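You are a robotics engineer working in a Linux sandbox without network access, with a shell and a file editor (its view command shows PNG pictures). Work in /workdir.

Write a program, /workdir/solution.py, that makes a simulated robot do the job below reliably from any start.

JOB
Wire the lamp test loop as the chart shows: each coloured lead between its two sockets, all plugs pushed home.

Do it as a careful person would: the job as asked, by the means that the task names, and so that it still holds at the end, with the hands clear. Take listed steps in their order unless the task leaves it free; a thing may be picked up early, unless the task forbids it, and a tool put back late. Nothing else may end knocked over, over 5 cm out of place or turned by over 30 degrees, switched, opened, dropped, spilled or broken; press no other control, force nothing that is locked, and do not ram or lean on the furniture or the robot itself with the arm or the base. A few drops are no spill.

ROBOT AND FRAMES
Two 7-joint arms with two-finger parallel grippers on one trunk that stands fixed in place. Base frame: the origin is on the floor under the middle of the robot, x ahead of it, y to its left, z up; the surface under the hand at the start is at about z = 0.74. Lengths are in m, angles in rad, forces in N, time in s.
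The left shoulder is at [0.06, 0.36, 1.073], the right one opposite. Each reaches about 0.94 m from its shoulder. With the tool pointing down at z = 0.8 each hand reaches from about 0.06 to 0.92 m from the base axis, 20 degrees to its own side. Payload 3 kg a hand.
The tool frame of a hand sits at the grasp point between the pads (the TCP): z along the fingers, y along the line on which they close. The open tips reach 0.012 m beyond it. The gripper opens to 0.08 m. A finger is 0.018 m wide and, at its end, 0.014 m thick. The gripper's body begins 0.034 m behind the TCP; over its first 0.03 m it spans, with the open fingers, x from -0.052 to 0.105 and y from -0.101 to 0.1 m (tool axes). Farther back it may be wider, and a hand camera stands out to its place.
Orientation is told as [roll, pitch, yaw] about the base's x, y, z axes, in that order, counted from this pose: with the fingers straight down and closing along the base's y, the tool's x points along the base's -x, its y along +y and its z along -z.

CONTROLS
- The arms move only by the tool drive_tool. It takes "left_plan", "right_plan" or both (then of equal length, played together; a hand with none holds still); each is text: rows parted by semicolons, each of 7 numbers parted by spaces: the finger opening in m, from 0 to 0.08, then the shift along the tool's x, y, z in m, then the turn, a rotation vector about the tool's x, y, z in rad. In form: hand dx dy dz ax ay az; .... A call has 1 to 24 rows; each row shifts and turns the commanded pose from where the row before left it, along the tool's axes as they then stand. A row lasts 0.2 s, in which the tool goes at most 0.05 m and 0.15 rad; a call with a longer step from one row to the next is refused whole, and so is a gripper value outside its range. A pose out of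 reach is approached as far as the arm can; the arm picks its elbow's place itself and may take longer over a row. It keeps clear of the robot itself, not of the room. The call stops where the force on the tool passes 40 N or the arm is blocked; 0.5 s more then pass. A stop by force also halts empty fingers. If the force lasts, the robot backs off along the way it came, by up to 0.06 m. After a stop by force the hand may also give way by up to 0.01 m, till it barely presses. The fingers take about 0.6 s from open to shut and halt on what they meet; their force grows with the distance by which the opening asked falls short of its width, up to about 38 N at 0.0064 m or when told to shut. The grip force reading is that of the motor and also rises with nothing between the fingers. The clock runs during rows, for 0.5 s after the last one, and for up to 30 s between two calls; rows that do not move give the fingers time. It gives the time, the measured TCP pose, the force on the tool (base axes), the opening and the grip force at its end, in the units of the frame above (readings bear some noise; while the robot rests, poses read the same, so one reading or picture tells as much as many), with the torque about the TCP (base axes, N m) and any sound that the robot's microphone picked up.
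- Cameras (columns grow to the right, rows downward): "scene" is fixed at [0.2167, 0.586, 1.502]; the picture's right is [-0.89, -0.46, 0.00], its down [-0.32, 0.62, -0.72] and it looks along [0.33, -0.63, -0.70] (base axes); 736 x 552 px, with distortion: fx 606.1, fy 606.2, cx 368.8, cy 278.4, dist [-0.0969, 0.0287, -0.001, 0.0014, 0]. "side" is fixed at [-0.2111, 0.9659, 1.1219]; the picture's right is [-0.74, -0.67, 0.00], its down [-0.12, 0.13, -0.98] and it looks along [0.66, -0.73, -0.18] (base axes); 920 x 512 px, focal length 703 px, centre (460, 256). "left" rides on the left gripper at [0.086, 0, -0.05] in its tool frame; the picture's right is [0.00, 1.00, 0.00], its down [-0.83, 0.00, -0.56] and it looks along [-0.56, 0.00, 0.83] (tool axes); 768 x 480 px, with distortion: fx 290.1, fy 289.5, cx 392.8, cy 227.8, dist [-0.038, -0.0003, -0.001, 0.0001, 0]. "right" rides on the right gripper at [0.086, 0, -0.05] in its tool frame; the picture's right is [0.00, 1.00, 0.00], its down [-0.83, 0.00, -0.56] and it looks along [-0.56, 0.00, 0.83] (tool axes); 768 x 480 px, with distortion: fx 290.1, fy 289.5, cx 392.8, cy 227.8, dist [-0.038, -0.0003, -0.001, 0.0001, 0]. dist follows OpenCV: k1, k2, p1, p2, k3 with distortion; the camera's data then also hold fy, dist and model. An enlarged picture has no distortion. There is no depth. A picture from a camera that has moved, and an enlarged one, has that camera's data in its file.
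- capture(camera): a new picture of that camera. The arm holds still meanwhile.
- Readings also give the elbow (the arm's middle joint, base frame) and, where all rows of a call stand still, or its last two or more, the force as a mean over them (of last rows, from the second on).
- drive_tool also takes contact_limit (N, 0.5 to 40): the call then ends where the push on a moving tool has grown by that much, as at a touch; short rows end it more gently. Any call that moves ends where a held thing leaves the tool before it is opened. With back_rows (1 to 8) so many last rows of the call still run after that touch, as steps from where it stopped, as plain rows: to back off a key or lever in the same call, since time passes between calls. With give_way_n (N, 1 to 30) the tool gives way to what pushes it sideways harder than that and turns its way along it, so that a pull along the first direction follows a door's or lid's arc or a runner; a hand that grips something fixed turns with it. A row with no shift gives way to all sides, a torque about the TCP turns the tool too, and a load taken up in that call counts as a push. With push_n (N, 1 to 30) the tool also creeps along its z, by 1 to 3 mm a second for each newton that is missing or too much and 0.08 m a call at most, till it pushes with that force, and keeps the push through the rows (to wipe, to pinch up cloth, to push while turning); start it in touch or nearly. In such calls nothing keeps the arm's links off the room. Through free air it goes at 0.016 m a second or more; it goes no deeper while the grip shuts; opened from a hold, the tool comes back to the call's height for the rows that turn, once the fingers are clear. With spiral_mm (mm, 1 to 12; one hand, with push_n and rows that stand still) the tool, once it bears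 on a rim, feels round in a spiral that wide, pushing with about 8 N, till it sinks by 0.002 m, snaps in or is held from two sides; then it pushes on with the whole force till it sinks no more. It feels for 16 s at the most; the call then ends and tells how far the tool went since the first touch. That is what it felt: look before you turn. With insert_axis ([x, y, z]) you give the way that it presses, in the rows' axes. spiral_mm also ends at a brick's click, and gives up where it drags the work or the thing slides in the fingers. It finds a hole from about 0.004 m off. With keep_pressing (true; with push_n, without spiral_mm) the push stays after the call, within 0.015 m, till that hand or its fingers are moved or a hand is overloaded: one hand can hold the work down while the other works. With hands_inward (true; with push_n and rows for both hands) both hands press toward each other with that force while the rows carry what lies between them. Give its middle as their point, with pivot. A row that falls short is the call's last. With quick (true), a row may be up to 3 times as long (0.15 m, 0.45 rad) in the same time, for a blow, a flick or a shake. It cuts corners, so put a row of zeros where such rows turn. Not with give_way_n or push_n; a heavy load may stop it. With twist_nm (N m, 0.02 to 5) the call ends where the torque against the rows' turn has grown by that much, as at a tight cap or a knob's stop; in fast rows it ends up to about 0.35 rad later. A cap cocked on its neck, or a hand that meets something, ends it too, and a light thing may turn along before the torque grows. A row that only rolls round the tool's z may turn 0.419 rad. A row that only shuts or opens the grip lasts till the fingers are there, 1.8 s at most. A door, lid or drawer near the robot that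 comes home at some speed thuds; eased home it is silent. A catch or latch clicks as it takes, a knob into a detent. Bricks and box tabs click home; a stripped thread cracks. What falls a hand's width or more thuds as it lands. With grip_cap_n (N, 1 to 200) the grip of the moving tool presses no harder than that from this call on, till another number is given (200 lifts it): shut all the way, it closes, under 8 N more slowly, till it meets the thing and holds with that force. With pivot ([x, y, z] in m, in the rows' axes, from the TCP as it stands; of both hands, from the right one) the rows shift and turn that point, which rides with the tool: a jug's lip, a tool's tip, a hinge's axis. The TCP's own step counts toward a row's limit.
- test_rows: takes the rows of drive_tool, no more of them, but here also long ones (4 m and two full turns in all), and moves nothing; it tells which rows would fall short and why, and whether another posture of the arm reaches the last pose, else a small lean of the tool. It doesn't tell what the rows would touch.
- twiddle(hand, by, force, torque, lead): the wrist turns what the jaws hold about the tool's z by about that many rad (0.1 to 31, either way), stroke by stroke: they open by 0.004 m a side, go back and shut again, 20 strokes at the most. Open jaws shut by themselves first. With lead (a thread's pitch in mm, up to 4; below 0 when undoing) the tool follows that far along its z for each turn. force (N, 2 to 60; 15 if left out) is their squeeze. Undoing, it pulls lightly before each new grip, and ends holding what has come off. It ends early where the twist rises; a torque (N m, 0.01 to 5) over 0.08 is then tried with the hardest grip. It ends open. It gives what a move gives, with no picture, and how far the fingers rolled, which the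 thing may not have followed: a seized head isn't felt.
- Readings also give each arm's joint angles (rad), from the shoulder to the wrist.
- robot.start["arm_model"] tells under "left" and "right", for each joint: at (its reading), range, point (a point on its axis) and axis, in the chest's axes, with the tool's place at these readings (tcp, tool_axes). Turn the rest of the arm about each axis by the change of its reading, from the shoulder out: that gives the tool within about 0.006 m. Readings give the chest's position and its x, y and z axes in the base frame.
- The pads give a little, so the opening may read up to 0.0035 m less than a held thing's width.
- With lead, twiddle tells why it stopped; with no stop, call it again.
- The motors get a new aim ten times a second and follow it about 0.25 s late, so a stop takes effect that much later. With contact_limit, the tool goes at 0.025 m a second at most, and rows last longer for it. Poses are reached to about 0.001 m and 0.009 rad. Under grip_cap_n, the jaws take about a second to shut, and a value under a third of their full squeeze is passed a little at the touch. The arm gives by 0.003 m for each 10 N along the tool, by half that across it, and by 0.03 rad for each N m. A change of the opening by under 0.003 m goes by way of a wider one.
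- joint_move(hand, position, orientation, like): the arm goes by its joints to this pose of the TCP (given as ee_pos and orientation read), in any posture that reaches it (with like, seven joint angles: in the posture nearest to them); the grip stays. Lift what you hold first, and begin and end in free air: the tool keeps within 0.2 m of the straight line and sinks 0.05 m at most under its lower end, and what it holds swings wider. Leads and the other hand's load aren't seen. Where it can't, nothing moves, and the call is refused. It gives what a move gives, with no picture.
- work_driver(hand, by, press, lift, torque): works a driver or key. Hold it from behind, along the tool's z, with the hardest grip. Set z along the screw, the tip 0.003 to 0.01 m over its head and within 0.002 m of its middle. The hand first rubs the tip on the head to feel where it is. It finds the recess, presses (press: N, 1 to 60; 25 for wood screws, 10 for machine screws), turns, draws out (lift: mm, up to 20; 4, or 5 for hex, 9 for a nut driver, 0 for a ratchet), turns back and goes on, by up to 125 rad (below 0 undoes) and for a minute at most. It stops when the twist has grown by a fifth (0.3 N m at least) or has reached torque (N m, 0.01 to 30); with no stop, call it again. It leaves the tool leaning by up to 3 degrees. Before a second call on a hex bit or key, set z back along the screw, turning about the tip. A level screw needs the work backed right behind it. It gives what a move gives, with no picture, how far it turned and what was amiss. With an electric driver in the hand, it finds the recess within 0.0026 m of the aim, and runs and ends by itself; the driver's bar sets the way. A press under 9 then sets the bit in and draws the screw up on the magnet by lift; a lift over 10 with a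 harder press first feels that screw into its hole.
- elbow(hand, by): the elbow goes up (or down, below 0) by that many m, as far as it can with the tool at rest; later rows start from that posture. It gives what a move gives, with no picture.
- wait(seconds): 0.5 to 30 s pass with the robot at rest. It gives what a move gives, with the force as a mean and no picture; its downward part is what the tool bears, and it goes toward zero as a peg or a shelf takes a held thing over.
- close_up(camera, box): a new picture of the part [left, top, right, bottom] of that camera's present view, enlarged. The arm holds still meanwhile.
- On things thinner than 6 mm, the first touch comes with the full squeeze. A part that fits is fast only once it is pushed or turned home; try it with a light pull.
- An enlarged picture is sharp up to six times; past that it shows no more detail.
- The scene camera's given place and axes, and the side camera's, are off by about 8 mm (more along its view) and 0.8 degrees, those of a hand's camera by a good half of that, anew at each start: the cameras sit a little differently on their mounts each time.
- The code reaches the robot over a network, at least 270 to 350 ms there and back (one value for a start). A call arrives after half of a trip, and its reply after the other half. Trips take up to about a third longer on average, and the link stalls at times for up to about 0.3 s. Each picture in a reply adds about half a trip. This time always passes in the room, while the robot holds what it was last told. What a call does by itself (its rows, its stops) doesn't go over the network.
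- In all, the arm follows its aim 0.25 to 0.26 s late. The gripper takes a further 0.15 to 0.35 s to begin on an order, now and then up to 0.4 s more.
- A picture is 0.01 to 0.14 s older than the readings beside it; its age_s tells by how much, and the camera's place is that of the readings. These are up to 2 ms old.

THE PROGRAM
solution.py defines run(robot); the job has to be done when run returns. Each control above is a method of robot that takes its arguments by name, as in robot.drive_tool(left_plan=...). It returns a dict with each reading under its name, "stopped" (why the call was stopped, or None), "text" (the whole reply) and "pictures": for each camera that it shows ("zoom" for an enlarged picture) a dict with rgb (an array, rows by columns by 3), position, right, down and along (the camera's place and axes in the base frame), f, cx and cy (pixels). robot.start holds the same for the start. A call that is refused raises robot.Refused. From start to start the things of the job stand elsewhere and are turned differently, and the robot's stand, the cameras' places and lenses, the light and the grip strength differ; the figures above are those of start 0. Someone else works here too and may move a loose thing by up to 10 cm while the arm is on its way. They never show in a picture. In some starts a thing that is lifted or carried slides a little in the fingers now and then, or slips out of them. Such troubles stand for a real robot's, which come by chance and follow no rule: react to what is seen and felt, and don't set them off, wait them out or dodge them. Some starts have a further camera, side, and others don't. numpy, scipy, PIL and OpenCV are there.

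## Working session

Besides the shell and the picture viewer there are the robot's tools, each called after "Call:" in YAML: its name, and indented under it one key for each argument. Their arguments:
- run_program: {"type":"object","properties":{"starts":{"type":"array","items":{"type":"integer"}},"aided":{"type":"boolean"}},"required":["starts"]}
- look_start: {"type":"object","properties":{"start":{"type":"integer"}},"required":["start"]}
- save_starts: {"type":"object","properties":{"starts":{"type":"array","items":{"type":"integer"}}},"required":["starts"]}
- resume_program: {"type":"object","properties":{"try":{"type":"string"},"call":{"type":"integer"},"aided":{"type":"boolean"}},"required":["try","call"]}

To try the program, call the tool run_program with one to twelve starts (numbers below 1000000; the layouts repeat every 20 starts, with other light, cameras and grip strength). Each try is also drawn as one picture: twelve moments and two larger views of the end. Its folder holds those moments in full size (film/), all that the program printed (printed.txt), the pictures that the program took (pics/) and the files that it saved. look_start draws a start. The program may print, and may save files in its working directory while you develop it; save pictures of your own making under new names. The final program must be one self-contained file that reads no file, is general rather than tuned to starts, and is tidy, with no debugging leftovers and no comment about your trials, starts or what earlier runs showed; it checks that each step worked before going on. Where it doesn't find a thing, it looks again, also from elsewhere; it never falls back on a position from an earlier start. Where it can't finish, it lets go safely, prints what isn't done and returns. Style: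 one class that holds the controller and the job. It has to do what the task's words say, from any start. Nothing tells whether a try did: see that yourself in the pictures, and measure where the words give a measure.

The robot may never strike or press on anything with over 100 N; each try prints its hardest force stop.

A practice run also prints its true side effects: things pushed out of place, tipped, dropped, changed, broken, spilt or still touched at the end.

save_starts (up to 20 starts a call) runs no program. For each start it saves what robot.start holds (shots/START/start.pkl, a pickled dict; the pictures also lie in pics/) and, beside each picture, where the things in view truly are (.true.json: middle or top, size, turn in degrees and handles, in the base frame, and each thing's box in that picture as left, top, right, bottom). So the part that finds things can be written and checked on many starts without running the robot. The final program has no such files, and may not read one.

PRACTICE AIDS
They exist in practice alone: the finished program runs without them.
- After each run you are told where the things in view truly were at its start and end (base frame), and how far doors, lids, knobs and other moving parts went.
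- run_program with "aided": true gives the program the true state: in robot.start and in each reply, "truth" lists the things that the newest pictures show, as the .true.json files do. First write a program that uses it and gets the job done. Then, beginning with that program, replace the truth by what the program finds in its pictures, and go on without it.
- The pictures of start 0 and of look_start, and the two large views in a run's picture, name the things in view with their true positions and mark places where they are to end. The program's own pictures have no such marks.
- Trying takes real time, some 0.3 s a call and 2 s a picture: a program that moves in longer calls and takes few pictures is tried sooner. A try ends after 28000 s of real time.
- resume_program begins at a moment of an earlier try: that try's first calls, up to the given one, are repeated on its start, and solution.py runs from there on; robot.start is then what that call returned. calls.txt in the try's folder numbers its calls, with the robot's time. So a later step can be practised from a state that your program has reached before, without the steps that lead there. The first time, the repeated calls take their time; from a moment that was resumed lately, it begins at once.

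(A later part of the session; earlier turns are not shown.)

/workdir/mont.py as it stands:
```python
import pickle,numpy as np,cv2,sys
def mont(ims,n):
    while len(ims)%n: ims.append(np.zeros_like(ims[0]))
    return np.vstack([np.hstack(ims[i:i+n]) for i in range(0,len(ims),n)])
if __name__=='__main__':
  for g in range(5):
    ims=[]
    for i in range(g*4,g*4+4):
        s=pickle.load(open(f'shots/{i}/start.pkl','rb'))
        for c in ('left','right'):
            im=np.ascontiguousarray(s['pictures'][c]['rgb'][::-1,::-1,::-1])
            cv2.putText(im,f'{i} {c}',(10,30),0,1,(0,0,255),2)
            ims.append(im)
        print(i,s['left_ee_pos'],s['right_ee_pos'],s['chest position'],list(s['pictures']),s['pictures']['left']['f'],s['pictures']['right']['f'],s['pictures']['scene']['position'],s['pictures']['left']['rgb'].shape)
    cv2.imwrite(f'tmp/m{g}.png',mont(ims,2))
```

View /workdir/tmp/m.png

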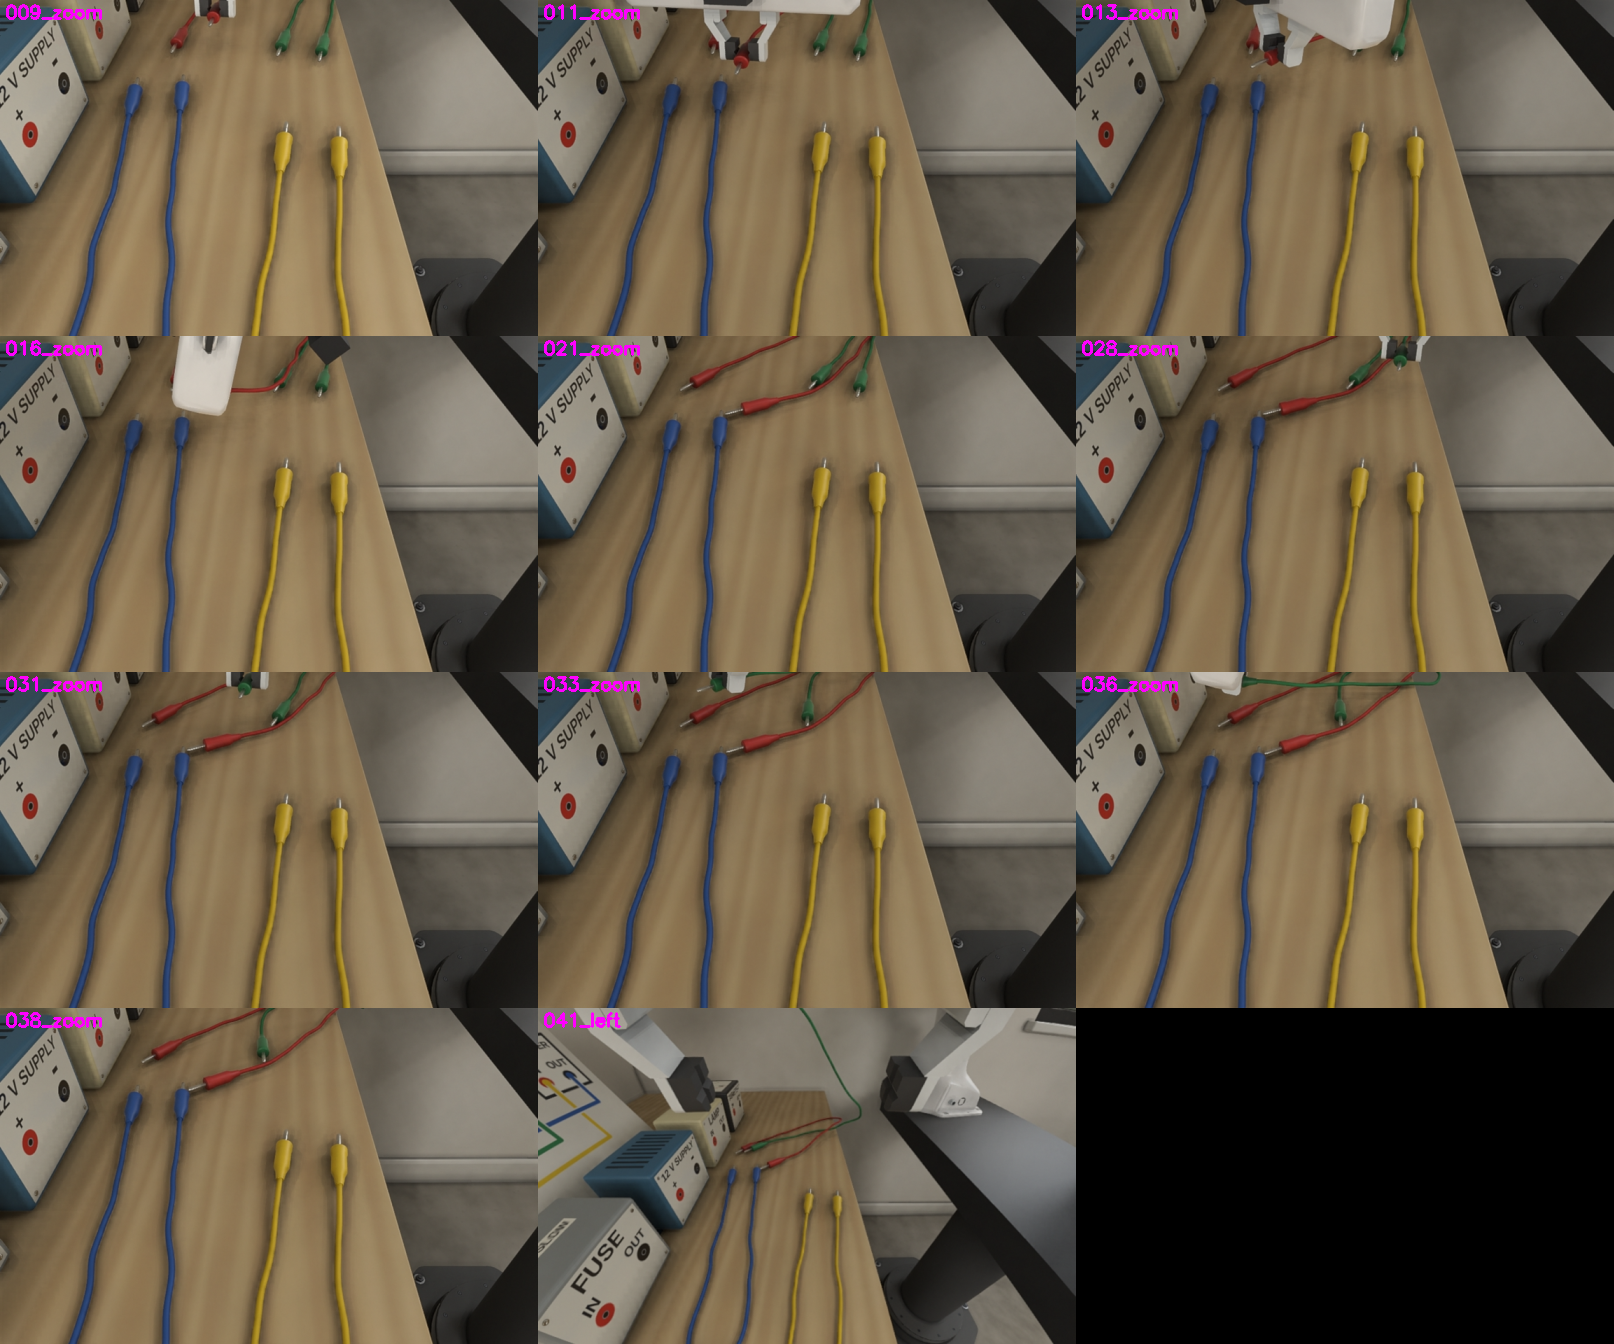

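```bash
mkdir -p /workdir/src && cd /workdir
cat > src/a_geometry.py <<'E'
"""Wire the lamp test loop: read the chart, then plug each lead into its two sockets."""
from types import SimpleNamespace

import cv2
import numpy as np
from scipy.optimize import least_squares
from scipy.spatial.transform import Rotation

SIDE = {"left": 1, "right": -1}
COLOURS = ("red", "yellow", "green", "blue")
EX, EY, EZ = np.eye(3)
DEG = np.pi / 180
FINGERS_DOWN = np.diag([-1.0, 1.0, -1.0])
TABLE = 0.74
WIDE = 0.08

SOCKET_COUNT = 2 * len(COLOURS)
DISC_RADIUS = 0.009
BOX_HEIGHT = 0.095
BOX_FITTINGS_HEIGHT = 0.13
CABLE_RADIUS = 0.002
LEAD_LENGTH = 0.5

# A plug's outline: distances behind the pin's tip, and the radius there.
PIN, COLLAR_END, BARREL_END, PLUG_LENGTH = 0.0175, 0.023, 0.043, 0.0565
COLLAR_RADIUS, BARREL_RADIUS = 0.007, 0.0065
PLUG_STATIONS = (PIN, COLLAR_END, 0.025, BARREL_END, 0.0486, PLUG_LENGTH)
PLUG_RADII = (COLLAR_RADIUS, COLLAR_RADIUS, 0.0063, BARREL_RADIUS, 0.0037, 0.0027)
GRIP_STATION = 0.033


# ---------------------------------------------------------------- poses and arms

def pose(position, yaw=0.0, lean=0.0):
    """A tool pose as (x, y, z, yaw, lean); a positive lean points the fingers forward."""
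    return np.array([*position, yaw, lean], float)


def tool_axes(p):
    cy, sy, cl, sl = np.cos(p[3]), np.sin(p[3]), np.cos(p[4]), np.sin(p[4])
    return np.array([[-cy * cl, -sy, cy * sl], [-sy * cl, cy, sy * sl], [-sl, 0.0, -cl]])


def shifted(p, shift):
    return p + np.array([*shift, 0.0, 0.0])


def at_height(p, height):
    return pose((p[0], p[1], TABLE + height), p[3], p[4])


def heading(angle):
    return np.stack([np.cos(angle), np.sin(angle)], -1)


def wrapped(angle):
    return (angle + np.pi) % (2 * np.pi) - np.pi


def rotation_between(a, b):
    """The rotation vector, in the axes a, that turns them into the axes b."""
    return Rotation.from_matrix(a.T @ b).as_rotvec()


def step_count(a, b, step, turn=0.13):
    lengths = np.linalg.norm(b[:3] - a[:3]) / step, np.linalg.norm(b[3:] - a[3:]) / turn
    return max(1, int(np.ceil(max(lengths))))


def forward(arm, joints):
    """Joint places, Jacobian, TCP and tool axes of an arm at these joint angles."""
    turn, shift = np.eye(3), arm.origin
    points, axes = np.empty((7, 3)), np.empty((7, 3))
    turns = Rotation.from_rotvec(arm.axes * (joints - arm.at)[:, None]).as_matrix()
    for i in range(7):
        points[i], axes[i] = turn @ arm.points[i] + shift, turn @ arm.axes[i]
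        turn = turn @ turns[i]
        shift = points[i] - turn @ arm.points[i]
    tcp = turn @ arm.tcp + shift
    return points, np.vstack([np.cross(axes, tcp - points).T, axes.T]), tcp, turn @ arm.tool


def pose_error(p, tcp, axes):
    return np.r_[p[:3] - tcp, axes @ rotation_between(axes, tool_axes(p))]


def follow(arm, joints, path, swing=None):
    """The joint angles along a path of poses, or None where the arm cannot follow it.

    Without swing the joints move as little as they can, as they do under drive_tool. With it,
    the elbow is kept that far inward of the upright plane through shoulder and wrist.
    """
    trail = [joints]
    for a, b in zip(path, path[1:]):
        for p in np.linspace(a, b, step_count(a, b, 0.06, 0.25) + 1)[1:]:
            for _ in range(10):
                points, jacobian, tcp, axes = forward(arm, joints)
                error = pose_error(p, tcp, axes)
                if swing is not None:
                    inward = arm.side * np.cross(points[5] - points[0], EZ)
                    inward /= np.linalg.norm(inward)
                    row = np.cross(jacobian[3:].T, points[3] - points) @ inward
                    row[3:] = 0
                    jacobian = np.vstack([jacobian, row])
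                    error = np.r_[error, swing - (points[3] - points[0]) @ inward]
                if np.abs(error).max() < 0.002:
                    break
                damped = jacobian @ jacobian.T + 1e-5 * np.eye(len(error))
                change = jacobian.T @ np.linalg.solve(damped, error)
                joints = joints + change * min(1.0, 0.4 / np.abs(change).max())
            else:
                return None
            trail.append(joints)
    return trail


# ---------------------------------------------------------------- cameras

def make_view(picture, mount):
    """A picture with its camera, corrected by the mount's shift and turn."""
    u, _, vt = np.linalg.svd(np.array([picture["right"], picture["down"], picture["along"]]).T)
    axes = u @ vt
    return SimpleNamespace(
        picture=picture,
        position=np.array(picture["position"]) + axes @ mount[:3],
        axes=axes @ Rotation.from_rotvec(mount[3:]).as_matrix(),
        focal=np.array([picture["f"], picture.get("fy", picture["f"])]),
        centre=np.array([picture["cx"], picture["cy"]]),
        dist=np.array(picture.get("dist", np.zeros(5)), float))


def project(view, points):
    local = (np.asarray(points) - view.position) @ view.axes
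    depth = np.maximum(local[..., 2], 1e-4)
    x, y = local[..., 0] / depth, local[..., 1] / depth
    k1, k2, p1, p2 = view.dist[:4]
    r2 = np.minimum(x * x + y * y, 6.0)
    gain = 1 + k1 * r2 + k2 * r2 * r2
    bent = [x * gain + 2 * p1 * x * y + p2 * (r2 + 2 * x * x),
            y * gain + p1 * (r2 + 2 * y * y) + 2 * p2 * x * y]
    return np.stack(bent, -1) * view.focal + view.centre


def read_pixels(image, pixels):
    """An image's values at a two-dimensional array of (column, row) places; zero outside."""
    pixels = pixels.astype(np.float32)
    return cv2.remap(np.asarray(image, np.float32), pixels[..., 0], pixels[..., 1],
                     cv2.INTER_LINEAR)


def sample(view, points):
    return read_pixels(view.picture["rgb"], project(view, points))


def peaks(score, least, radius):
    """Rows and columns of the local maxima above a least score, the best first."""
    highest = cv2.dilate(score, np.ones((2 * radius + 1,) * 2, np.uint8))
    found = np.argwhere((score >= highest) & (score > least))
    return found[np.argsort(-score[tuple(found.T)])]


# ---------------------------------------------------------------- sockets

def disc_score(grey, radius):
    """How much each place looks like a dark disc of this radius on a light ground."""
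    half = int(round(radius * 1.3))
    template = np.clip(np.hypot(*np.mgrid[-half:half + 1, -half:half + 1]) - radius + 0.5, 0, 1)
    score = cv2.matchTemplate(grey, template.astype(np.float32), cv2.TM_CCOEFF_NORMED)
    return np.pad(score, half)


def socket_rays(view):
    """Directions from the camera to the row of red and black sockets, left to right, or None."""
    down, left = np.mgrid[0.04:0.40:0.001, 0.65:-0.65:-0.001]
    rays = np.stack([np.full_like(down, 0.4), left, -down], -1)
    image = sample(view, view.position + rays)
    score = np.max([disc_score(image[..., 1], r) for r in np.geomspace(5.5, 16, 9)], 0)
    found = [p for p in peaks(score, 0.72, 8) if image[tuple(p)].sum() > 0]
    found = np.array(sorted(found, key=lambda p: p[1]))
    smooth = cv2.blur(image, (7, 7))
    for i, first in enumerate(found):
        for last in found[i + SOCKET_COUNT - 1:]:
            slope = (last[0] - first[0]) / max(1, last[1] - first[1])
            row = found[np.abs(found[:, 0] - first[0] - slope * (found[:, 1] - first[1])) < 4]
            if len(row) == SOCKET_COUNT:
                colour = smooth[tuple(row.T)]
                redness = (colour[:, 0] - colour[:, 1]) / (colour.sum(1) + 30)
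                if np.all(np.abs(redness[::2] - redness[1::2]) > 0.1):
                    return rays[tuple(row.T)]
    return None


def crossing(origins, rays):
    """The point nearest to all of these lines."""
    across = [np.eye(3) - np.outer(r, r) / (r @ r) for r in rays]
    return np.linalg.solve(sum(across), sum(a @ o for a, o in zip(across, origins)))


def socket_pixel(view, guess, reach):
    """The pixel of the centre of the socket near this place, or None if it isn't wholly seen."""
    cell = 0.0005
    span = np.arange(-DISC_RADIUS * 1.3 - reach, DISC_RADIUS * 1.3 + reach, cell)
    grid = guess + span[None, :, None] * EY + span[:, None, None] * EZ
    score = disc_score(sample(view, grid)[..., 1], DISC_RADIUS / cell)
    if score.max() < 0.7:
        return None
    centre = grid[np.unravel_index(score.argmax(), score.shape)]
    spokes = np.c_[np.zeros(48), heading(np.arange(48) * np.pi / 24)]
    radii = DISC_RADIUS * np.linspace(0.65, 1.3, 40)
    design = np.c_[spokes[:, 1:], np.ones(48)]
    for _ in range(2):
        profile = sample(view, centre + spokes[:, None] * radii[:, None])[..., 1]
        dark, light = np.median(profile[:, 0]), np.median(profile[:, -1])
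        if light - dark < 10:
            return None
        inside = np.clip(2 * (light - profile) / (light - dark) - 0.5, 0, 1)
        rim = radii[0] + np.ptp(radii) * inside.mean(1)
        fit = np.linalg.lstsq(design, rim, rcond=None)[0]
        centre = centre + [0, fit[0], fit[1]]
    return project(view, centre) if np.abs(rim - design @ fit).max() < 0.0008 else None


def fit_sockets(shots, sockets):
    """Fit the sockets' places and both cameras' mounts to (hand, picture) pairs."""
    def unpack(x):
        return dict(zip(SIDE, x[:12].reshape(2, 6))), x[12:].reshape(-1, 3)

    def residuals(x, seen):
        mounts, places = unpack(x)
        pixels = [project(make_view(picture, mounts[hand]), places) for hand, picture in shots]
        return np.concatenate([pixels[i][k] - pixel for i, k, pixel in seen] + [x[:12] * 20])

    x = np.r_[np.zeros(12), sockets.ravel()]
    for reach in (0.02, 0.006):
        mounts, sockets = unpack(x)
        seen = [(i, k, socket_pixel(make_view(picture, mounts[hand]), place, reach))
                for i, (hand, picture) in enumerate(shots) for k, place in enumerate(sockets)]
        seen = [sight for sight in seen if sight[2] is not None]
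        fit = least_squares(residuals, x, args=(seen,), loss="soft_l1", f_scale=0.3, x_scale=0.01)
        x = fit.x
    counts = np.bincount([k for _, k, _ in seen], minlength=SOCKET_COUNT)
    if counts.min() < 3 or np.percentile(np.abs(fit.fun), 80) > 0.5:
        return None
    return unpack(x)

E
cat > src/d_control.py <<'E'

class GiveUp(Exception):
    pass


class Wiring:
    """The controller of both arms, and the wiring job."""

    def __init__(self, robot):
        self.robot = robot
        self.state = robot.start
        self.arms = {hand: self.arm_model(hand) for hand in SIDE}
        self.opening = {hand: WIDE for hand in SIDE}
        self.mounts = {hand: np.zeros(6) for hand in SIDE}
        self.aim = {hand: np.zeros(5) for hand in SIDE}
        self.aim = {hand: self.measured(hand) for hand in SIDE}
        self.sockets = None

    # ------------------------------------------------------------ readings

    def arm_model(self, hand):
        model = self.state["arm_model"][hand]
        chest = np.array(self.state["chest axes"])
        return SimpleNamespace(
            side=SIDE[hand], origin=np.array(self.state["chest position"]),
            at=np.array(model["at"]), limits=np.array(model["range"]),
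            points=np.array(model["point"]) @ chest, axes=np.array(model["axis"]) @ chest,
            tcp=np.array(model["tcp"]) @ chest, tool=(np.array(model["tool_axes"]) @ chest).T)

    def joints(self, hand):
        return np.array(self.state[f"{hand}_joint angles"])

    def measured_axes(self, hand):
        turn = Rotation.from_euler("xyz", self.state[f"{hand}_orientation"])
        return turn.as_matrix() @ FINGERS_DOWN

    def measured(self, hand):
        _, pitch, yaw = self.state[f"{hand}_orientation"]
        aimed = self.aim[hand][3]
        return pose(self.state[f"{hand}_ee_pos"], aimed + wrapped(yaw - aimed), -pitch)

    def look(self, hand):
        return make_view(self.robot.capture(camera=hand)["pictures"][hand], self.mounts[hand])

    def look_closely(self, hand, pixel, zoom):
        size = np.array(self.robot.start["pictures"][hand]["rgb"].shape[1::-1])
        half = size / (2 * zoom)
        pixel = np.clip(pixel, half, size - half)
        box = [int(round(v)) for v in (*(pixel - half), *(pixel + half))]
        reply = self.robot.close_up(camera=hand, box=box)
        return make_view(reply["pictures"]["zoom"], self.mounts[hand])

    # ------------------------------------------------------------ motion

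    def play(self, plans, **options):
        """Play rows (shift and turn) for one or both hands; False if the robot stopped early."""
        for first in range(0, len(next(iter(plans.values()))), 24):
            texts = {
                f"{hand}_plan": "; ".join(
                    " ".join(f"{v:.6f}" for v in (self.opening[hand], *row))
                    for row in rows[first:first + 24])
                for hand, rows in plans.items()}
            self.state = self.robot.drive_tool(**texts, **options)
            if self.state["stopped"]:
                return False
        return True

    def move(self, paths, step=0.04, settle=0, **options):
        """Drive each given hand through its list of poses, all in step."""
        paths = {hand: [self.measured(hand), *path] for hand, path in paths.items()}
        counts = np.max([[step_count(a, b, step) for a, b in zip(path, path[1:])]
                         for path in paths.values()], 0)
        plans = {}
        for hand, path in paths.items():
            place, axes, rows = path[0][:3], self.measured_axes(hand), []
            for a, b, count in zip(path, path[1:], counts):
                for p in np.linspace(a, b, count + 1)[1:]:
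                    rows.append([*((p[:3] - place) @ axes), *rotation_between(axes, tool_axes(p))])
                    place, axes = p[:3], tool_axes(p)
            plans[hand] = rows + [[0.0] * 6] * settle
            self.aim[hand] = path[-1]
        return self.play(plans, **options)

    def nudge(self, hand, shift, step=0.004, settle=0, **options):
        """Shift the commanded pose by a vector given in the base frame."""
        count = max(1, int(np.ceil(np.linalg.norm(shift) / step)))
        row = [*(np.asarray(shift) @ self.measured_axes(hand) / count), 0.0, 0.0, 0.0]
        return self.play({hand: [row] * count + [[0.0] * 6] * settle}, **options)

    def set_fingers(self, hand, opening):
        self.opening[hand] = opening
        self.play({hand: [[0.0] * 6] * 2})
        return self.state[f"{hand}_width"]

    # ------------------------------------------------------------ sockets and chart

    def side_by_side(self, x, y, height, yaw, lean):
        """Bring both hands, a safe way apart, to either side of a place."""
        self.move({hand: [pose((x, y + 0.19 * side, TABLE + height), yaw, lean)]
                   for hand, side in SIDE.items()}, settle=2)

    def find_sockets(self):
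        """Find the row of sockets and calibrate both hand cameras on it."""
        for x, y, height in ((0.42, -0.02, 0.23), (0.40, -0.08, 0.21), (0.42, 0.05, 0.25),
                             (0.50, -0.04, 0.24), (0.37, 0.0, 0.22)):
            self.side_by_side(x, y, height, 0.0, 26 * DEG)
            views = [self.look(hand) for hand in SIDE]
            rays = [socket_rays(view) for view in views]
            if any(r is None for r in rays):
                continue
            rough = np.array([crossing([v.position for v in views], pair) for pair in zip(*rays)])
            shots = [(hand, view.picture) for hand, view in zip(SIDE, views)]
            x, y = rough[:, 0].min(), rough[:, 1].mean()
            for back, aside, height, yaw, lean in (
                    (0.13, 0.02, 0.15, 45, 15), (0.07, 0.0, 0.12, 0, 22),
                    (0.13, 0.05, 0.15, -45, 15), (0.10, 0.03, 0.14, 0, -12)):
                self.side_by_side(x - back, y + aside, height, yaw * DEG, lean * DEG)
                shots += [(hand, self.look(hand).picture) for hand in SIDE]
            fit = fit_sockets(shots, rough)
            if fit:
                self.mounts, self.sockets = fit
                self.face, self.middle = self.sockets[:, 0].min(), self.sockets[:, 1].mean()
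                return True
        return False
E
cat > build.sh <<'E'
cd /workdir; cat src/[a-y]_*.py > core.py; cat core.py $1 > solution.py
E
cat > tail_collect.py <<'E'

import pickle,time
def run(robot):
    w=Wiring(robot); D={}
    om=w.move
    def mv(*a,**k):
        r=om(*a,**k); print(w.state['time_s'],w.state['right_elbow'],w.state['left_elbow'],[l for l in w.state['text'].split('\n') if not l.startswith(('left_','right_','chest','time')) and 'allow' not in l]); return r
    w.move=mv
    ok=w.find_sockets(); print(ok,w.sockets.round(4).T,w.mounts)
    D['sockets']=w.sockets; D['mounts']=w.mounts
    w.side_by_side(w.face-.12,w.middle-.05,.26,0,38*DEG)
    D['chart']=w.look('left')
    w.side_by_side(w.face-.09,w.middle,.19,0,-20*DEG)
    D['survey']=[w.look(h) for h in SIDE]
    pickle.dump(D,open('log.pkl','wb'))
    h='right'
    for s in ([0,0,0],[.0005,0,0],[0,.0005,0],[0,0,.0005],[-.001,-.001,-.001],[0,0,0],[.003,0,0],[0,0,0]):
        a=w.measured(h); w.nudge(h,s,settle=1); print('N',np.array(s)*1e3,((w.measured(h)-a)*1e3).round(1))
    p=pose((.34,-.34,1.08)); tr=follow(w.arms[h],w.joints(h),[w.measured(h),p],swing=.03); t=time.time(); t0=w.state['time_s']
    w.state=robot.joint_move(hand=h,position=[float(v) for v in p[:3]],orientation=[0,0,0],like=[float(v) for v in tr[-1]]); print('J',time.time()-t,w.state['time_s']-t0,tr[-1].round(2),w.joints(h),w.measured(h),w.state['right_elbow'])
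    print(' '*1500)
E
sh build.sh tail_collect.py; python3 -c "
from core import *
import pickle
L=pickle.load(open('runs/003_start0/log.pkl','rb'))
print(socket_rays(make_view(L[0][3]['pictures']['right'],np.zeros(6)))[:,1:].T)
class R: start=pickle.load(open('shots/0/start.pkl','rb'))
w=Wiring(R)
for h,s in SIDE.items():
  for sw in (0,.03):
    tr=follow(w.arms[h],w.joints(h),[w.measured(h),pose((.34,.34*s,1.08))],swing=sw); print(tr and (tr[-1].round(2),forward(w.arms[h],tr[-1])[0][3]))
"
```

```text
[[ 0.308  0.237  0.132  0.06  -0.046 -0.118 -0.225 -0.298]
 [-0.209 -0.209 -0.21  -0.21  -0.211 -0.211 -0.212 -0.212]]
(array([ 0.07, -0.9 ,  0.  ,  2.8 ,  0.  ,  1.24,  0.07]), array([-0.13686242,  0.37352198,  1.33335388]))
(array([-0.02, -0.91,  0.08,  2.8 ,  0.07,  1.24,  0.01]), array([-0.13798217,  0.3482845 ,  1.33260968]))
(array([ 0.07, -0.9 ,  0.  ,  2.81,  0.  ,  1.24,  0.07]), array([-0.13657171, -0.37323597,  1.33339598]))
(array([-0.02, -0.91,  0.08,  2.8 ,  0.06,  1.24,  0.01]), array([-0.1379499 , -0.35073966,  1.33250648]))
```

```bash
cd /workdir && sed -i 's/(.34,-.34,1.08)/(.39,-.33,1.06)/' tail_collect.py && sh build.sh tail_collect.py
```

```text
(no output)
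```

Call:
run_program:
  starts: [10,13,16,18]

```text
start 10: the program ran to its end; ended at 41 s after 29 calls; force stops 0; side effects: none; picture: runs/007_start10/film.png
truly, at the start (base frame, m): red test lead middle [0.713, -0.272, 0.743]; red banana plug middle [0.713, -0.116, 0.746], turned 85.0 degrees; red banana plug middle [0.757, -0.122, 0.746], turned 64.0 degrees; yellow test lead middle [0.556, 0.226, 0.742]; yellow banana plug middle [0.564, 0.069, 0.746], turned 155.0 degrees; yellow banana plug middle [0.607, 0.078, 0.746], turned 123.0 degrees; blue test lead middle [0.731, 0.255, 0.743]; blue banana plug middle [0.721, 0.107, 0.746], turned 89.0 degrees; blue banana plug middle [0.765, 0.1, 0.746], turned 89.0 degrees; green test lead middle [0.607, -0.199, 0.743]; green banana plug middle [0.61, -0.043, 0.746], turned 83.0 degrees; green banana plug middle [0.654, -0.05, 0.746], turned 57.0 degrees; brown bulb holder middle [0.64, 0.395, 0.765], turned 90.0 degrees; black bulb holder middle [0.64, 0.465, 0.765], turned 90.0 degrees; opal round bulb middle [0.78, 0.384, 0.783], turned 90.0 degrees
truly, at the end (base frame, m): red test lead middle [0.713, -0.272, 0.743]; red banana plug middle [0.713, -0.116, 0.746], turned 85.0 degrees; red banana plug middle [0.757, -0.122, 0.746], turned 64.0 degrees; yellow test lead middle [0.556, 0.226, 0.742]; yellow banana plug middle [0.564, 0.069, 0.746], turned 155.0 degrees; yellow banana plug middle [0.607, 0.078, 0.746], turned 123.0 degrees; blue test lead middle [0.731, 0.255, 0.743]; blue banana plug middle [0.721, 0.107, 0.746], turned 89.0 degrees; blue banana plug middle [0.765, 0.1, 0.746], turned 89.0 degrees; green test lead middle [0.607, -0.199, 0.743]; green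 banana plug middle [0.61, -0.043, 0.746], turned 83.0 degrees; green banana plug middle [0.654, -0.05, 0.746], turned 57.0 degrees; opal round bulb middle [0.78, 0.384, 0.783], turned 90.0 degrees; brown bulb holder middle [0.64, 0.395, 0.765], turned 90.0 degrees; amber round bulb middle [0.78, 0.456, 0.783], turned 90.0 degrees; black bulb holder middle [0.64, 0.465, 0.765], turned 90.0 degrees
 0.7853  0.7853  0.785   0.785   0.7849]
 [ 0.1925  0.1322  0.0443 -0.0158 -0.1038 -0.1639 -0.2517 -0.3116]
 [ 0.7825  0.7825  0.7825  0.7826  0.7824  0.7825  0.7825  0.7825]] {'left': array([0.00207214, 0.00131064, 0.00069724, 0.00927   , 0.00852762,
       0.00652316]), 'right': array([ 0.00517309, -0.00053997,  0.0008565 , -0.00369764, -0.0022393 ,
       -0.00615885])}
21.5 [0.1762, -0.3094, 1.3738] [0.2411, 0.3567, 1.3427] []
24.9 [0.3072, -0.2536, 1.259] [0.355, 0.364, 1.2117] []
N [0. 0. 0.] [-0.1  0.   0.1  0.   0. ]
N [0.5 0.  0. ] [0. 0. 0. 0. 0.]
N [0.  0.5 0. ] [1.  0.3 0.2 0.  0. ]
N [0.  0.  0.5] [-0.2  0.4  1.   0.   0. ]
N [-1. -1. -1.] [-1.8 -1.  -1.1  0.   0. ]
N [0. 0. 0.] [0. 0. 0. 0. 0.]
N [3. 0. 0.] [ 3.  -0.4  0.3  0.   0. ]
N [0. 0. 0.] [-0.1  0.1  0.1  0.   0. ]
J 4.173643350601196 4.599999999999994 [ 3.1   0.69 -3.02  2.73  0.09  1.1   0.02] [ 2.78   0.747 -2.717  2.723  0.309  1.136 -0.173] [ 0.3902 -0.3298  1.06   -0.002   0.004 ] [-0.0787, -0.2712, 1.359]

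start 13: the program ran to its end; ended at 35 s after 32 calls; force stops 0; side effects: none; picture: runs/007_start13/film.png
truly, at the start (base frame, m): red test lead middle [0.448, -0.224, 0.743]; red banana plug middle [0.524, -0.088, 0.746], turned 60.0 degrees; red banana plug middle [0.559, -0.114, 0.746], turned 33.0 degrees; yellow test lead middle [0.404, 0.205, 0.742]; yellow banana plug middle [0.42, 0.049, 0.746], turned 169.0 degrees; yellow banana plug middle [0.463, 0.06, 0.746], turned 166.0 degrees; blue test lead middle [0.589, 0.262, 0.743]; blue banana plug middle [0.56, 0.109, 0.746], turned 88.0 degrees; blue banana plug middle [0.604, 0.107, 0.746], turned 77.0 degrees; green test lead middle [0.484, -0.108, 0.743]; green banana plug middle [0.553, 0.031, 0.746], turned 41.0 degrees; green banana plug middle [0.589, 0.005, 0.746], turned 46.0 degrees; opal round bulb middle [0.63, 0.434, 0.783], turned 90.0 degrees; brown bulb holder middle [0.49, 0.445, 0.765], turned 90.0 degrees; wiring chart middle [0.869, -0.069, 0.873], turned -91.0 degrees; amber round bulb middle [0.63, 0.506, 0.783], turned 90.0 degrees
truly, at the end (base frame, m): red test lead middle [0.448, -0.224, 0.743]; red banana plug middle [0.524, -0.088, 0.746], turned 60.0 degrees; red banana plug middle [0.559, -0.114, 0.746], turned 33.0 degrees; yellow test lead middle [0.404, 0.205, 0.742]; yellow banana plug middle [0.42, 0.049, 0.746], turned 169.0 degrees; yellow banana plug middle [0.463, 0.06, 0.746], turned 166.0 degrees; blue test lead middle [0.589, 0.262, 0.743]; blue banana plug middle [0.56, 0.109, 0.746], turned 88.0 degrees; blue banana plug middle [0.604, 0.107, 0.746], turned 77.0 degrees; green test lead middle [0.484, -0.108, 0.743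]; green banana plug middle [0.553, 0.031, 0.746], turned 41.0 degrees; green banana plug middle [0.589, 0.005, 0.746], turned 46.0 degrees; opal round bulb middle [0.63, 0.434, 0.783], turned 90.0 degrees; brown bulb holder middle [0.49, 0.445, 0.765], turned 90.0 degrees; wiring chart middle [0.869, -0.069, 0.873], turned -91.0 degrees; amber round bulb middle [0.63, 0.506, 0.783], turned 90.0 degrees
, -0.00213685,
       -0.00583182])}
22.1 [0.1184, -0.4379, 1.3873] [0.1347, 0.3793, 1.3889] ['the right forearm leant on something, up to 28 N', 'stops so far: 2', 'stopped in row 7 (right hand): the arm was blocked; the commanded pose is now the measured one']
23.7 [0.1251, -0.4367, 1.3867] [0.1354, 0.3811, 1.3908] ['the right forearm leant on something, up to 26 N', 'stops so far: 3', 'stopped in row 2 (right hand): the arm was blocked; the commanded pose is now the measured one']
N [0. 0. 0.] [-0.5  0.   0.2  0.   0. ]
N [0.5 0.  0. ] [0. 0. 0. 0. 0.]
N [0.  0.5 0. ] [0. 0. 0. 0. 0.]
N [0.  0.  0.5] [-0.5  1.4  1.1  2.  -1. ]
N [-1. -1. -1.] [-0.1 -1.9 -1.4 -2.   1. ]
N [0. 0. 0.] [ 0.  -0.1  0.   0.   0. ]
N [3. 0. 0.] [ 3.3  0.5 -0.2  0.   0. ]
N [0. 0. 0.] [0.  0.2 0.1 0.  0. ]
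J 1.0786831378936768 1.2000000000000028 [-0.04 -0.69  0.12  2.73  0.09  1.1   0.02] [ 1.391 -0.298 -1.176  2.602 -1.042  0.431  1.126] [ 0.5213 -0.2262  0.9659 -0.032   0.419 ] [0.1238, -0.4369, 1.3828]

start 16: the program ran to its end; ended at 60 s after 44 calls; force stops 0; side effects: pressed on wallx- with the arm or base; picture: runs/007_start16/film.png
truly, at the start (base frame, m): red test lead middle [0.649, -0.308, 0.743]; red banana plug middle [0.624, -0.154, 0.746], turned 94.0 degrees; red banana plug middle [0.668, -0.153, 0.746], turned 73.0 degrees; yellow test lead middle [0.53, 0.15, 0.744]; yellow banana plug middle [0.478, 0.012, 0.746], turned 167.0 degrees; yellow banana plug middle [0.519, -0.013, 0.746], turned 156.0 degrees; blue test lead middle [0.591, 0.13, 0.743]; blue banana plug middle [0.616, -0.024, 0.746], turned 79.0 degrees; blue banana plug middle [0.66, -0.01, 0.746], turned 98.0 degrees; green test lead middle [0.449, -0.257, 0.742]; green banana plug middle [0.486, -0.105, 0.746], turned -16.0 degrees; green banana plug middle [0.527, -0.122, 0.746], turned -13.0 degrees; opal round bulb middle [0.68, 0.384, 0.783], turned 90.0 degrees; wiring chart middle [0.958, 0.0, 0.873], turned -103.0 degrees; amber round bulb middle [0.68, 0.456, 0.783], turned 90.0 degrees; brown bulb holder middle [0.54, 0.395, 0.765], turned 90.0 degrees
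truly, at the end (base frame, m): red test lead middle [0.649, -0.308, 0.743]; red banana plug middle [0.624, -0.154, 0.746], turned 94.0 degrees; red banana plug middle [0.668, -0.153, 0.746], turned 73.0 degrees; yellow test lead middle [0.53, 0.15, 0.744]; yellow banana plug middle [0.478, 0.012, 0.746], turned 167.0 degrees; yellow banana plug middle [0.519, -0.013, 0.746], turned 156.0 degrees; blue test lead middle [0.591, 0.13, 0.743]; blue banana plug middle [0.616, -0.024, 0.746], turned 79.0 degrees; blue banana plug middle [0.66, -0.01, 0.746], turned 98.0 degrees; green test lead middle [0.449, -0.257, 0.742]; green banana plug middle [0.486, -0.105, 0.746], turned -16.0 degrees; green banana plug middle [0.527, -0.122, 0.746], turned -13.0 degrees; opal round bulb middle [0.68, 0.384, 0.783], turned 90.0 degrees; brown bulb holder middle [0.54, 0.395, 0.765], turned 90.0 degrees; amber round bulb middle [0.68, 0.456, 0.783], turned 90.0 degrees; black bulb holder middle [0.54, 0.465, 0.765], turned 90.0 degrees
.7824  0.7822  0.7824  0.7825  0.7826  0.7826  0.7826]] {'left': array([-0.0010136 ,  0.00188551,  0.00730268,  0.00113004,  0.00319803,
       -0.0009047 ]), 'right': array([ 0.00283232, -0.0015888 ,  0.01140716, -0.00147483,  0.00463045,
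        0.00272021])}
42.0 [0.1137, -0.4289, 1.3884] [-0.0092, 0.0712, 1.2041] ['hardest press of base, trunk or arm so far: 220 N', 'stops so far: 5']
45.3 [0.2732, -0.4717, 1.295] [0.202, 0.1102, 1.2322] ['hardest press of base, trunk or arm so far: 220 N', 'stops so far: 5']
N [0. 0. 0.] [ 0.  -0.1  0.1 -2.   0. ]
N [0.5 0.  0. ] [0. 0. 0. 0. 0.]
N [0.  0.5 0. ] [0. 0. 0. 0. 0.]
N [0.  0.  0.5] [0.6 0.2 0.5 0.  0. ]
N [-1. -1. -1.] [-1.  -0.4 -0.8  0.   0. ]
N [0. 0. 0.] [0.  0.  0.1 0.  0. ]
N [3. 0. 0.] [ 2.8  0.5 -0.1  0.   0. ]
N [0. 0. 0.] [0. 0. 0. 0. 0.]
J 2.996978759765625 3.5 [ 6.25 -0.69 -6.16  2.73  0.09  1.1   0.02] [ 2.534  0.845 -2.508  2.705  0.492  1.215 -0.337] [ 0.3899 -0.3304  1.0601  0.      0.002 ] [-0.0717, -0.2102, 1.3319]

start 18: the program crashed; ended at 17 s after 15 calls; force stops 0; side effects: none; picture: runs/007_start18/film.png
truly, at the start (base frame, m): red test lead middle [0.426, -0.204, 0.743]; red banana plug middle [0.488, -0.06, 0.746], turned 58.0 degrees; red banana plug middle [0.525, -0.083, 0.746], turned 30.0 degrees; yellow test lead middle [0.37, 0.315, 0.743]; yellow banana plug middle [0.396, 0.161, 0.746], turned 142.0 degrees; yellow banana plug middle [0.437, 0.174, 0.746], turned 111.0 degrees; blue test lead middle [0.502, 0.306, 0.743]; blue banana plug middle [0.485, 0.155, 0.746], turned 96.0 degrees; blue banana plug middle [0.528, 0.15, 0.746], turned 88.0 degrees; green test lead middle [0.518, -0.103, 0.744]; green banana plug middle [0.435, 0.025, 0.746], turned 105.0 degrees; green banana plug middle [0.474, 0.047, 0.746], turned 129.0 degrees; opal round bulb middle [0.58, 0.434, 0.783], turned 90.0 degrees; brown bulb holder middle [0.44, 0.445, 0.765], turned 90.0 degrees; amber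 round bulb middle [0.58, 0.506, 0.783], turned 90.0 degrees; bulb rack middle [0.58, 0.506, 0.753], turned -90.0 degrees
truly, at the end (base frame, m): red test lead middle [0.426, -0.204, 0.743]; red banana plug middle [0.488, -0.06, 0.746], turned 58.0 degrees; red banana plug middle [0.525, -0.083, 0.746], turned 30.0 degrees; yellow test lead middle [0.37, 0.315, 0.743]; yellow banana plug middle [0.396, 0.161, 0.746], turned 142.0 degrees; yellow banana plug middle [0.437, 0.174, 0.746], turned 111.0 degrees; blue test lead middle [0.502, 0.306, 0.743]; blue banana plug middle [0.485, 0.155, 0.746], turned 96.0 degrees; blue banana plug middle [0.528, 0.15, 0.746], turned 88.0 degrees; green test lead middle [0.518, -0.103, 0.744]; green banana plug middle [0.435, 0.025, 0.746], turned 105.0 degrees; green banana plug middle [0.474, 0.047, 0.746], turned 129.0 degrees; brown bulb holder middle [0.44, 0.445, 0.765], turned 90.0 degrees; opal round bulb middle [0.58, 0.434, 0.783], turned 90.0 degrees; black bulb holder middle [0.44, 0.515, 0.765], turned 90.0 degrees; amber round bulb middle [0.58, 0.506, 0.783], turned 90.0 degrees
2.3 [-0.0133, -0.3399, 1.3891] [-0.003, 0.3259, 1.3908] []
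5.6 [-0.0032, -0.4265, 1.3825] [0.017, 0.3008, 1.3936] []
8.8 [0.0369, -0.3935, 1.3955] [-0.0408, 0.3596, 1.3841] []
11.9 [0.072, -0.3868, 1.3971] [0.0791, 0.3211, 1.3965] []
15.6 [-0.0067, -0.4265, 1.3865] [-0.012, 0.4186, 1.3853] []
Traceback (most recent call last):
  File "solution.py", line 378, in run
    ok=w.find_sockets(); print(ok,w.sockets.round(4).T,w.mounts)
                                  ^^^^^^^^^^^^^^^
AttributeError: 'NoneType' object has no attribute 'round'
```

```bash
cd /workdir; cat runs/*_start18/printed.txt | cut -c1-200; grep -h -E "^J|\['" runs/0{07,08,09}*/printed.txt
```

```text
2.3 [-0.0133, -0.3399, 1.3891] [-0.003, 0.3259, 1.3908] []
5.6 [-0.0032, -0.4265, 1.3825] [0.017, 0.3008, 1.3936] []
8.8 [0.0369, -0.3935, 1.3955] [-0.0408, 0.3596, 1.3841] []
11.9 [0.072, -0.3868, 1.3971] [0.0791, 0.3211, 1.3965] []
15.6 [-0.0067, -0.4265, 1.3865] [-0.012, 0.4186, 1.3853] []
Traceback (most recent call last):
  File "solution.py", line 378, in run
    ok=w.find_sockets(); print(ok,w.sockets.round(4).T,w.mounts)
                                  ^^^^^^^^^^^^^^^
AttributeError: 'NoneType' object has no attribute 'round'
J 4.173643350601196 4.599999999999994 [ 3.1   0.69 -3.02  2.73  0.09  1.1   0.02] [ 2.78   0.747 -2.717  2.723  0.309  1.136 -0.173] [ 0.3902 -0.3298  1.06   -0.002   0.004 ] [-0.0787, -0.2712, 1.359]
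18.8 [0.2484, -0.442, 1.3264] [0.2327, 0.4564, 1.3328] ['the right forearm leant on something, up to 17 N', 'stops so far: 1', 'stopped in row 8 (right hand): the arm was blocked (forearm on something outside); the commanded pose is now the measured one']
22.1 [0.1184, -0.4379, 1.3873] [0.1347, 0.3793, 1.3889] ['the right forearm leant on something, up to 28 N', 'stops so far: 2', 'stopped in row 7 (right hand): the arm was blocked; the commanded pose is now the measured one']
23.7 [0.1251, -0.4367, 1.3867] [0.1354, 0.3811, 1.3908] ['the right forearm leant on something, up to 26 N', 'stops so far: 3', 'stopped in row 2 (right hand): the arm was blocked; the commanded pose is now the measured one']
J 1.0786831378936768 1.2000000000000028 [-0.04 -0.69  0.12  2.73  0.09  1.1   0.02] [ 1.391 -0.298 -1.176  2.602 -1.042  0.431  1.126] [ 0.5213 -0.2262  0.9659 -0.032   0.419 ] [0.1238, -0.4369, 1.3828]
9.9 [0.0006, -0.4842, 1.3689] [-0.1796, 0.1869, 1.2078] ['right hand out of reach, approached as far as the arm can: row 2 (row 2: joint 4 at its end (1 is at the shoulder); short by 0.02 m and 0.0 rad)', 'the right forearm leant on something, up to 123 N', 'hardest press of base, trunk or arm so far: 45 N', 'stops so far: 1', 'stopped in row 2 (right hand): the arm was blocked (forearm on something outside); the commanded pose is now the measured one']
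23.1 [0.0022, -0.491, 1.3688] [-0.1732, 0.1806, 1.2185] ['the right forearm leant on something, up to 55 N', 'hardest press of base, trunk or arm so far: 220 N', 'stops so far: 5', 'stopped in row 3 (right hand): the arm was blocked; the commanded pose is now the measured one']
26.9 [0.2045, -0.4568, 1.3468] [0.0564, 0.0551, 1.1906] ['the right forearm leant on something, up to 12 N', 'hardest press of base, trunk or arm so far: 220 N', 'stops so far: 5']
30.5 [0.2545, -0.4148, 1.329] [0.1074, 0.0609, 1.1974] ['hardest press of base, trunk or arm so far: 220 N', 'stops so far: 5']
34.1 [0.2174, -0.398, 1.356] [0.1026, 0.1137, 1.285] ['hardest press of base, trunk or arm so far: 220 N', 'stops so far: 5']
37.9 [0.2762, -0.4828, 1.285] [0.1713, 0.0916, 1.2248] ['hardest press of base, trunk or arm so far: 220 N', 'stops so far: 5']
42.0 [0.1137, -0.4289, 1.3884] [-0.0092, 0.0712, 1.2041] ['hardest press of base, trunk or arm so far: 220 N', 'stops so far: 5']
45.3 [0.2732, -0.4717, 1.295] [0.202, 0.1102, 1.2322] ['hardest press of base, trunk or arm so far: 220 N', 'stops so far: 5']
J 2.996978759765625 3.5 [ 6.25 -0.69 -6.16  2.73  0.09  1.1   0.02] [ 2.534  0.845 -2.508  2.705  0.492  1.215 -0.337] [ 0.3899 -0.3304  1.0601  0.      0.002 ] [-0.0717, -0.2102, 1.3319]grep: runs/008*/printed.txt: No such file or directory
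grep: runs/009*/printed.txt: No such file or directory
```

```bash
cd /workdir && cat > lib.py <<'E'
import json,glob,cv2,numpy as np,os
from mont import mont
def loadpic(f):
    p=json.load(open(f[:-4]+'.json')); p['rgb']=cv2.imread(f)[...,::-1].copy(); return p
E
cat > t5.py <<'E'
from core import *
from lib import *
ims=[]
for d in ('18','16','13'):
  for f in sorted(glob.glob(f'runs/007_start{d}/pics/*.png'))[4:6]:
    view=make_view(loadpic(f),np.zeros(6))
    down, left = np.mgrid[0.04:0.40:0.001, 0.65:-0.65:-0.001]
    rays = np.stack([np.full_like(down, 0.4), left, -down], -1)
    image = sample(view, view.position + rays)
    score = np.max([disc_score(image[..., 1], r) for r in np.geomspace(5.5, 16, 9)], 0)
    im=image[...,::-1].astype(np.uint8).copy()
    for i,j in peaks(score,.6,8): cv2.putText(im,f'{score[i,j]*100:.0f}',(int(j),int(i)+30),0,.6,(255,0,255),2)
    ims.append(im[130:]); print(f,socket_rays(view) is not None)
cv2.imwrite('tmp/m.png',cv2.resize(mont(ims,1),None,fx=.7,fy=.7))
E
python3 t5.py
```

```text
runs/007_start18/pics/002_left.png True
runs/007_start18/pics/003_right.png False
runs/007_start16/pics/002_left.png True
runs/007_start16/pics/003_right.png True
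runs/007_start13/pics/002_left.png False
runs/007_start13/pics/003_right.png False
```

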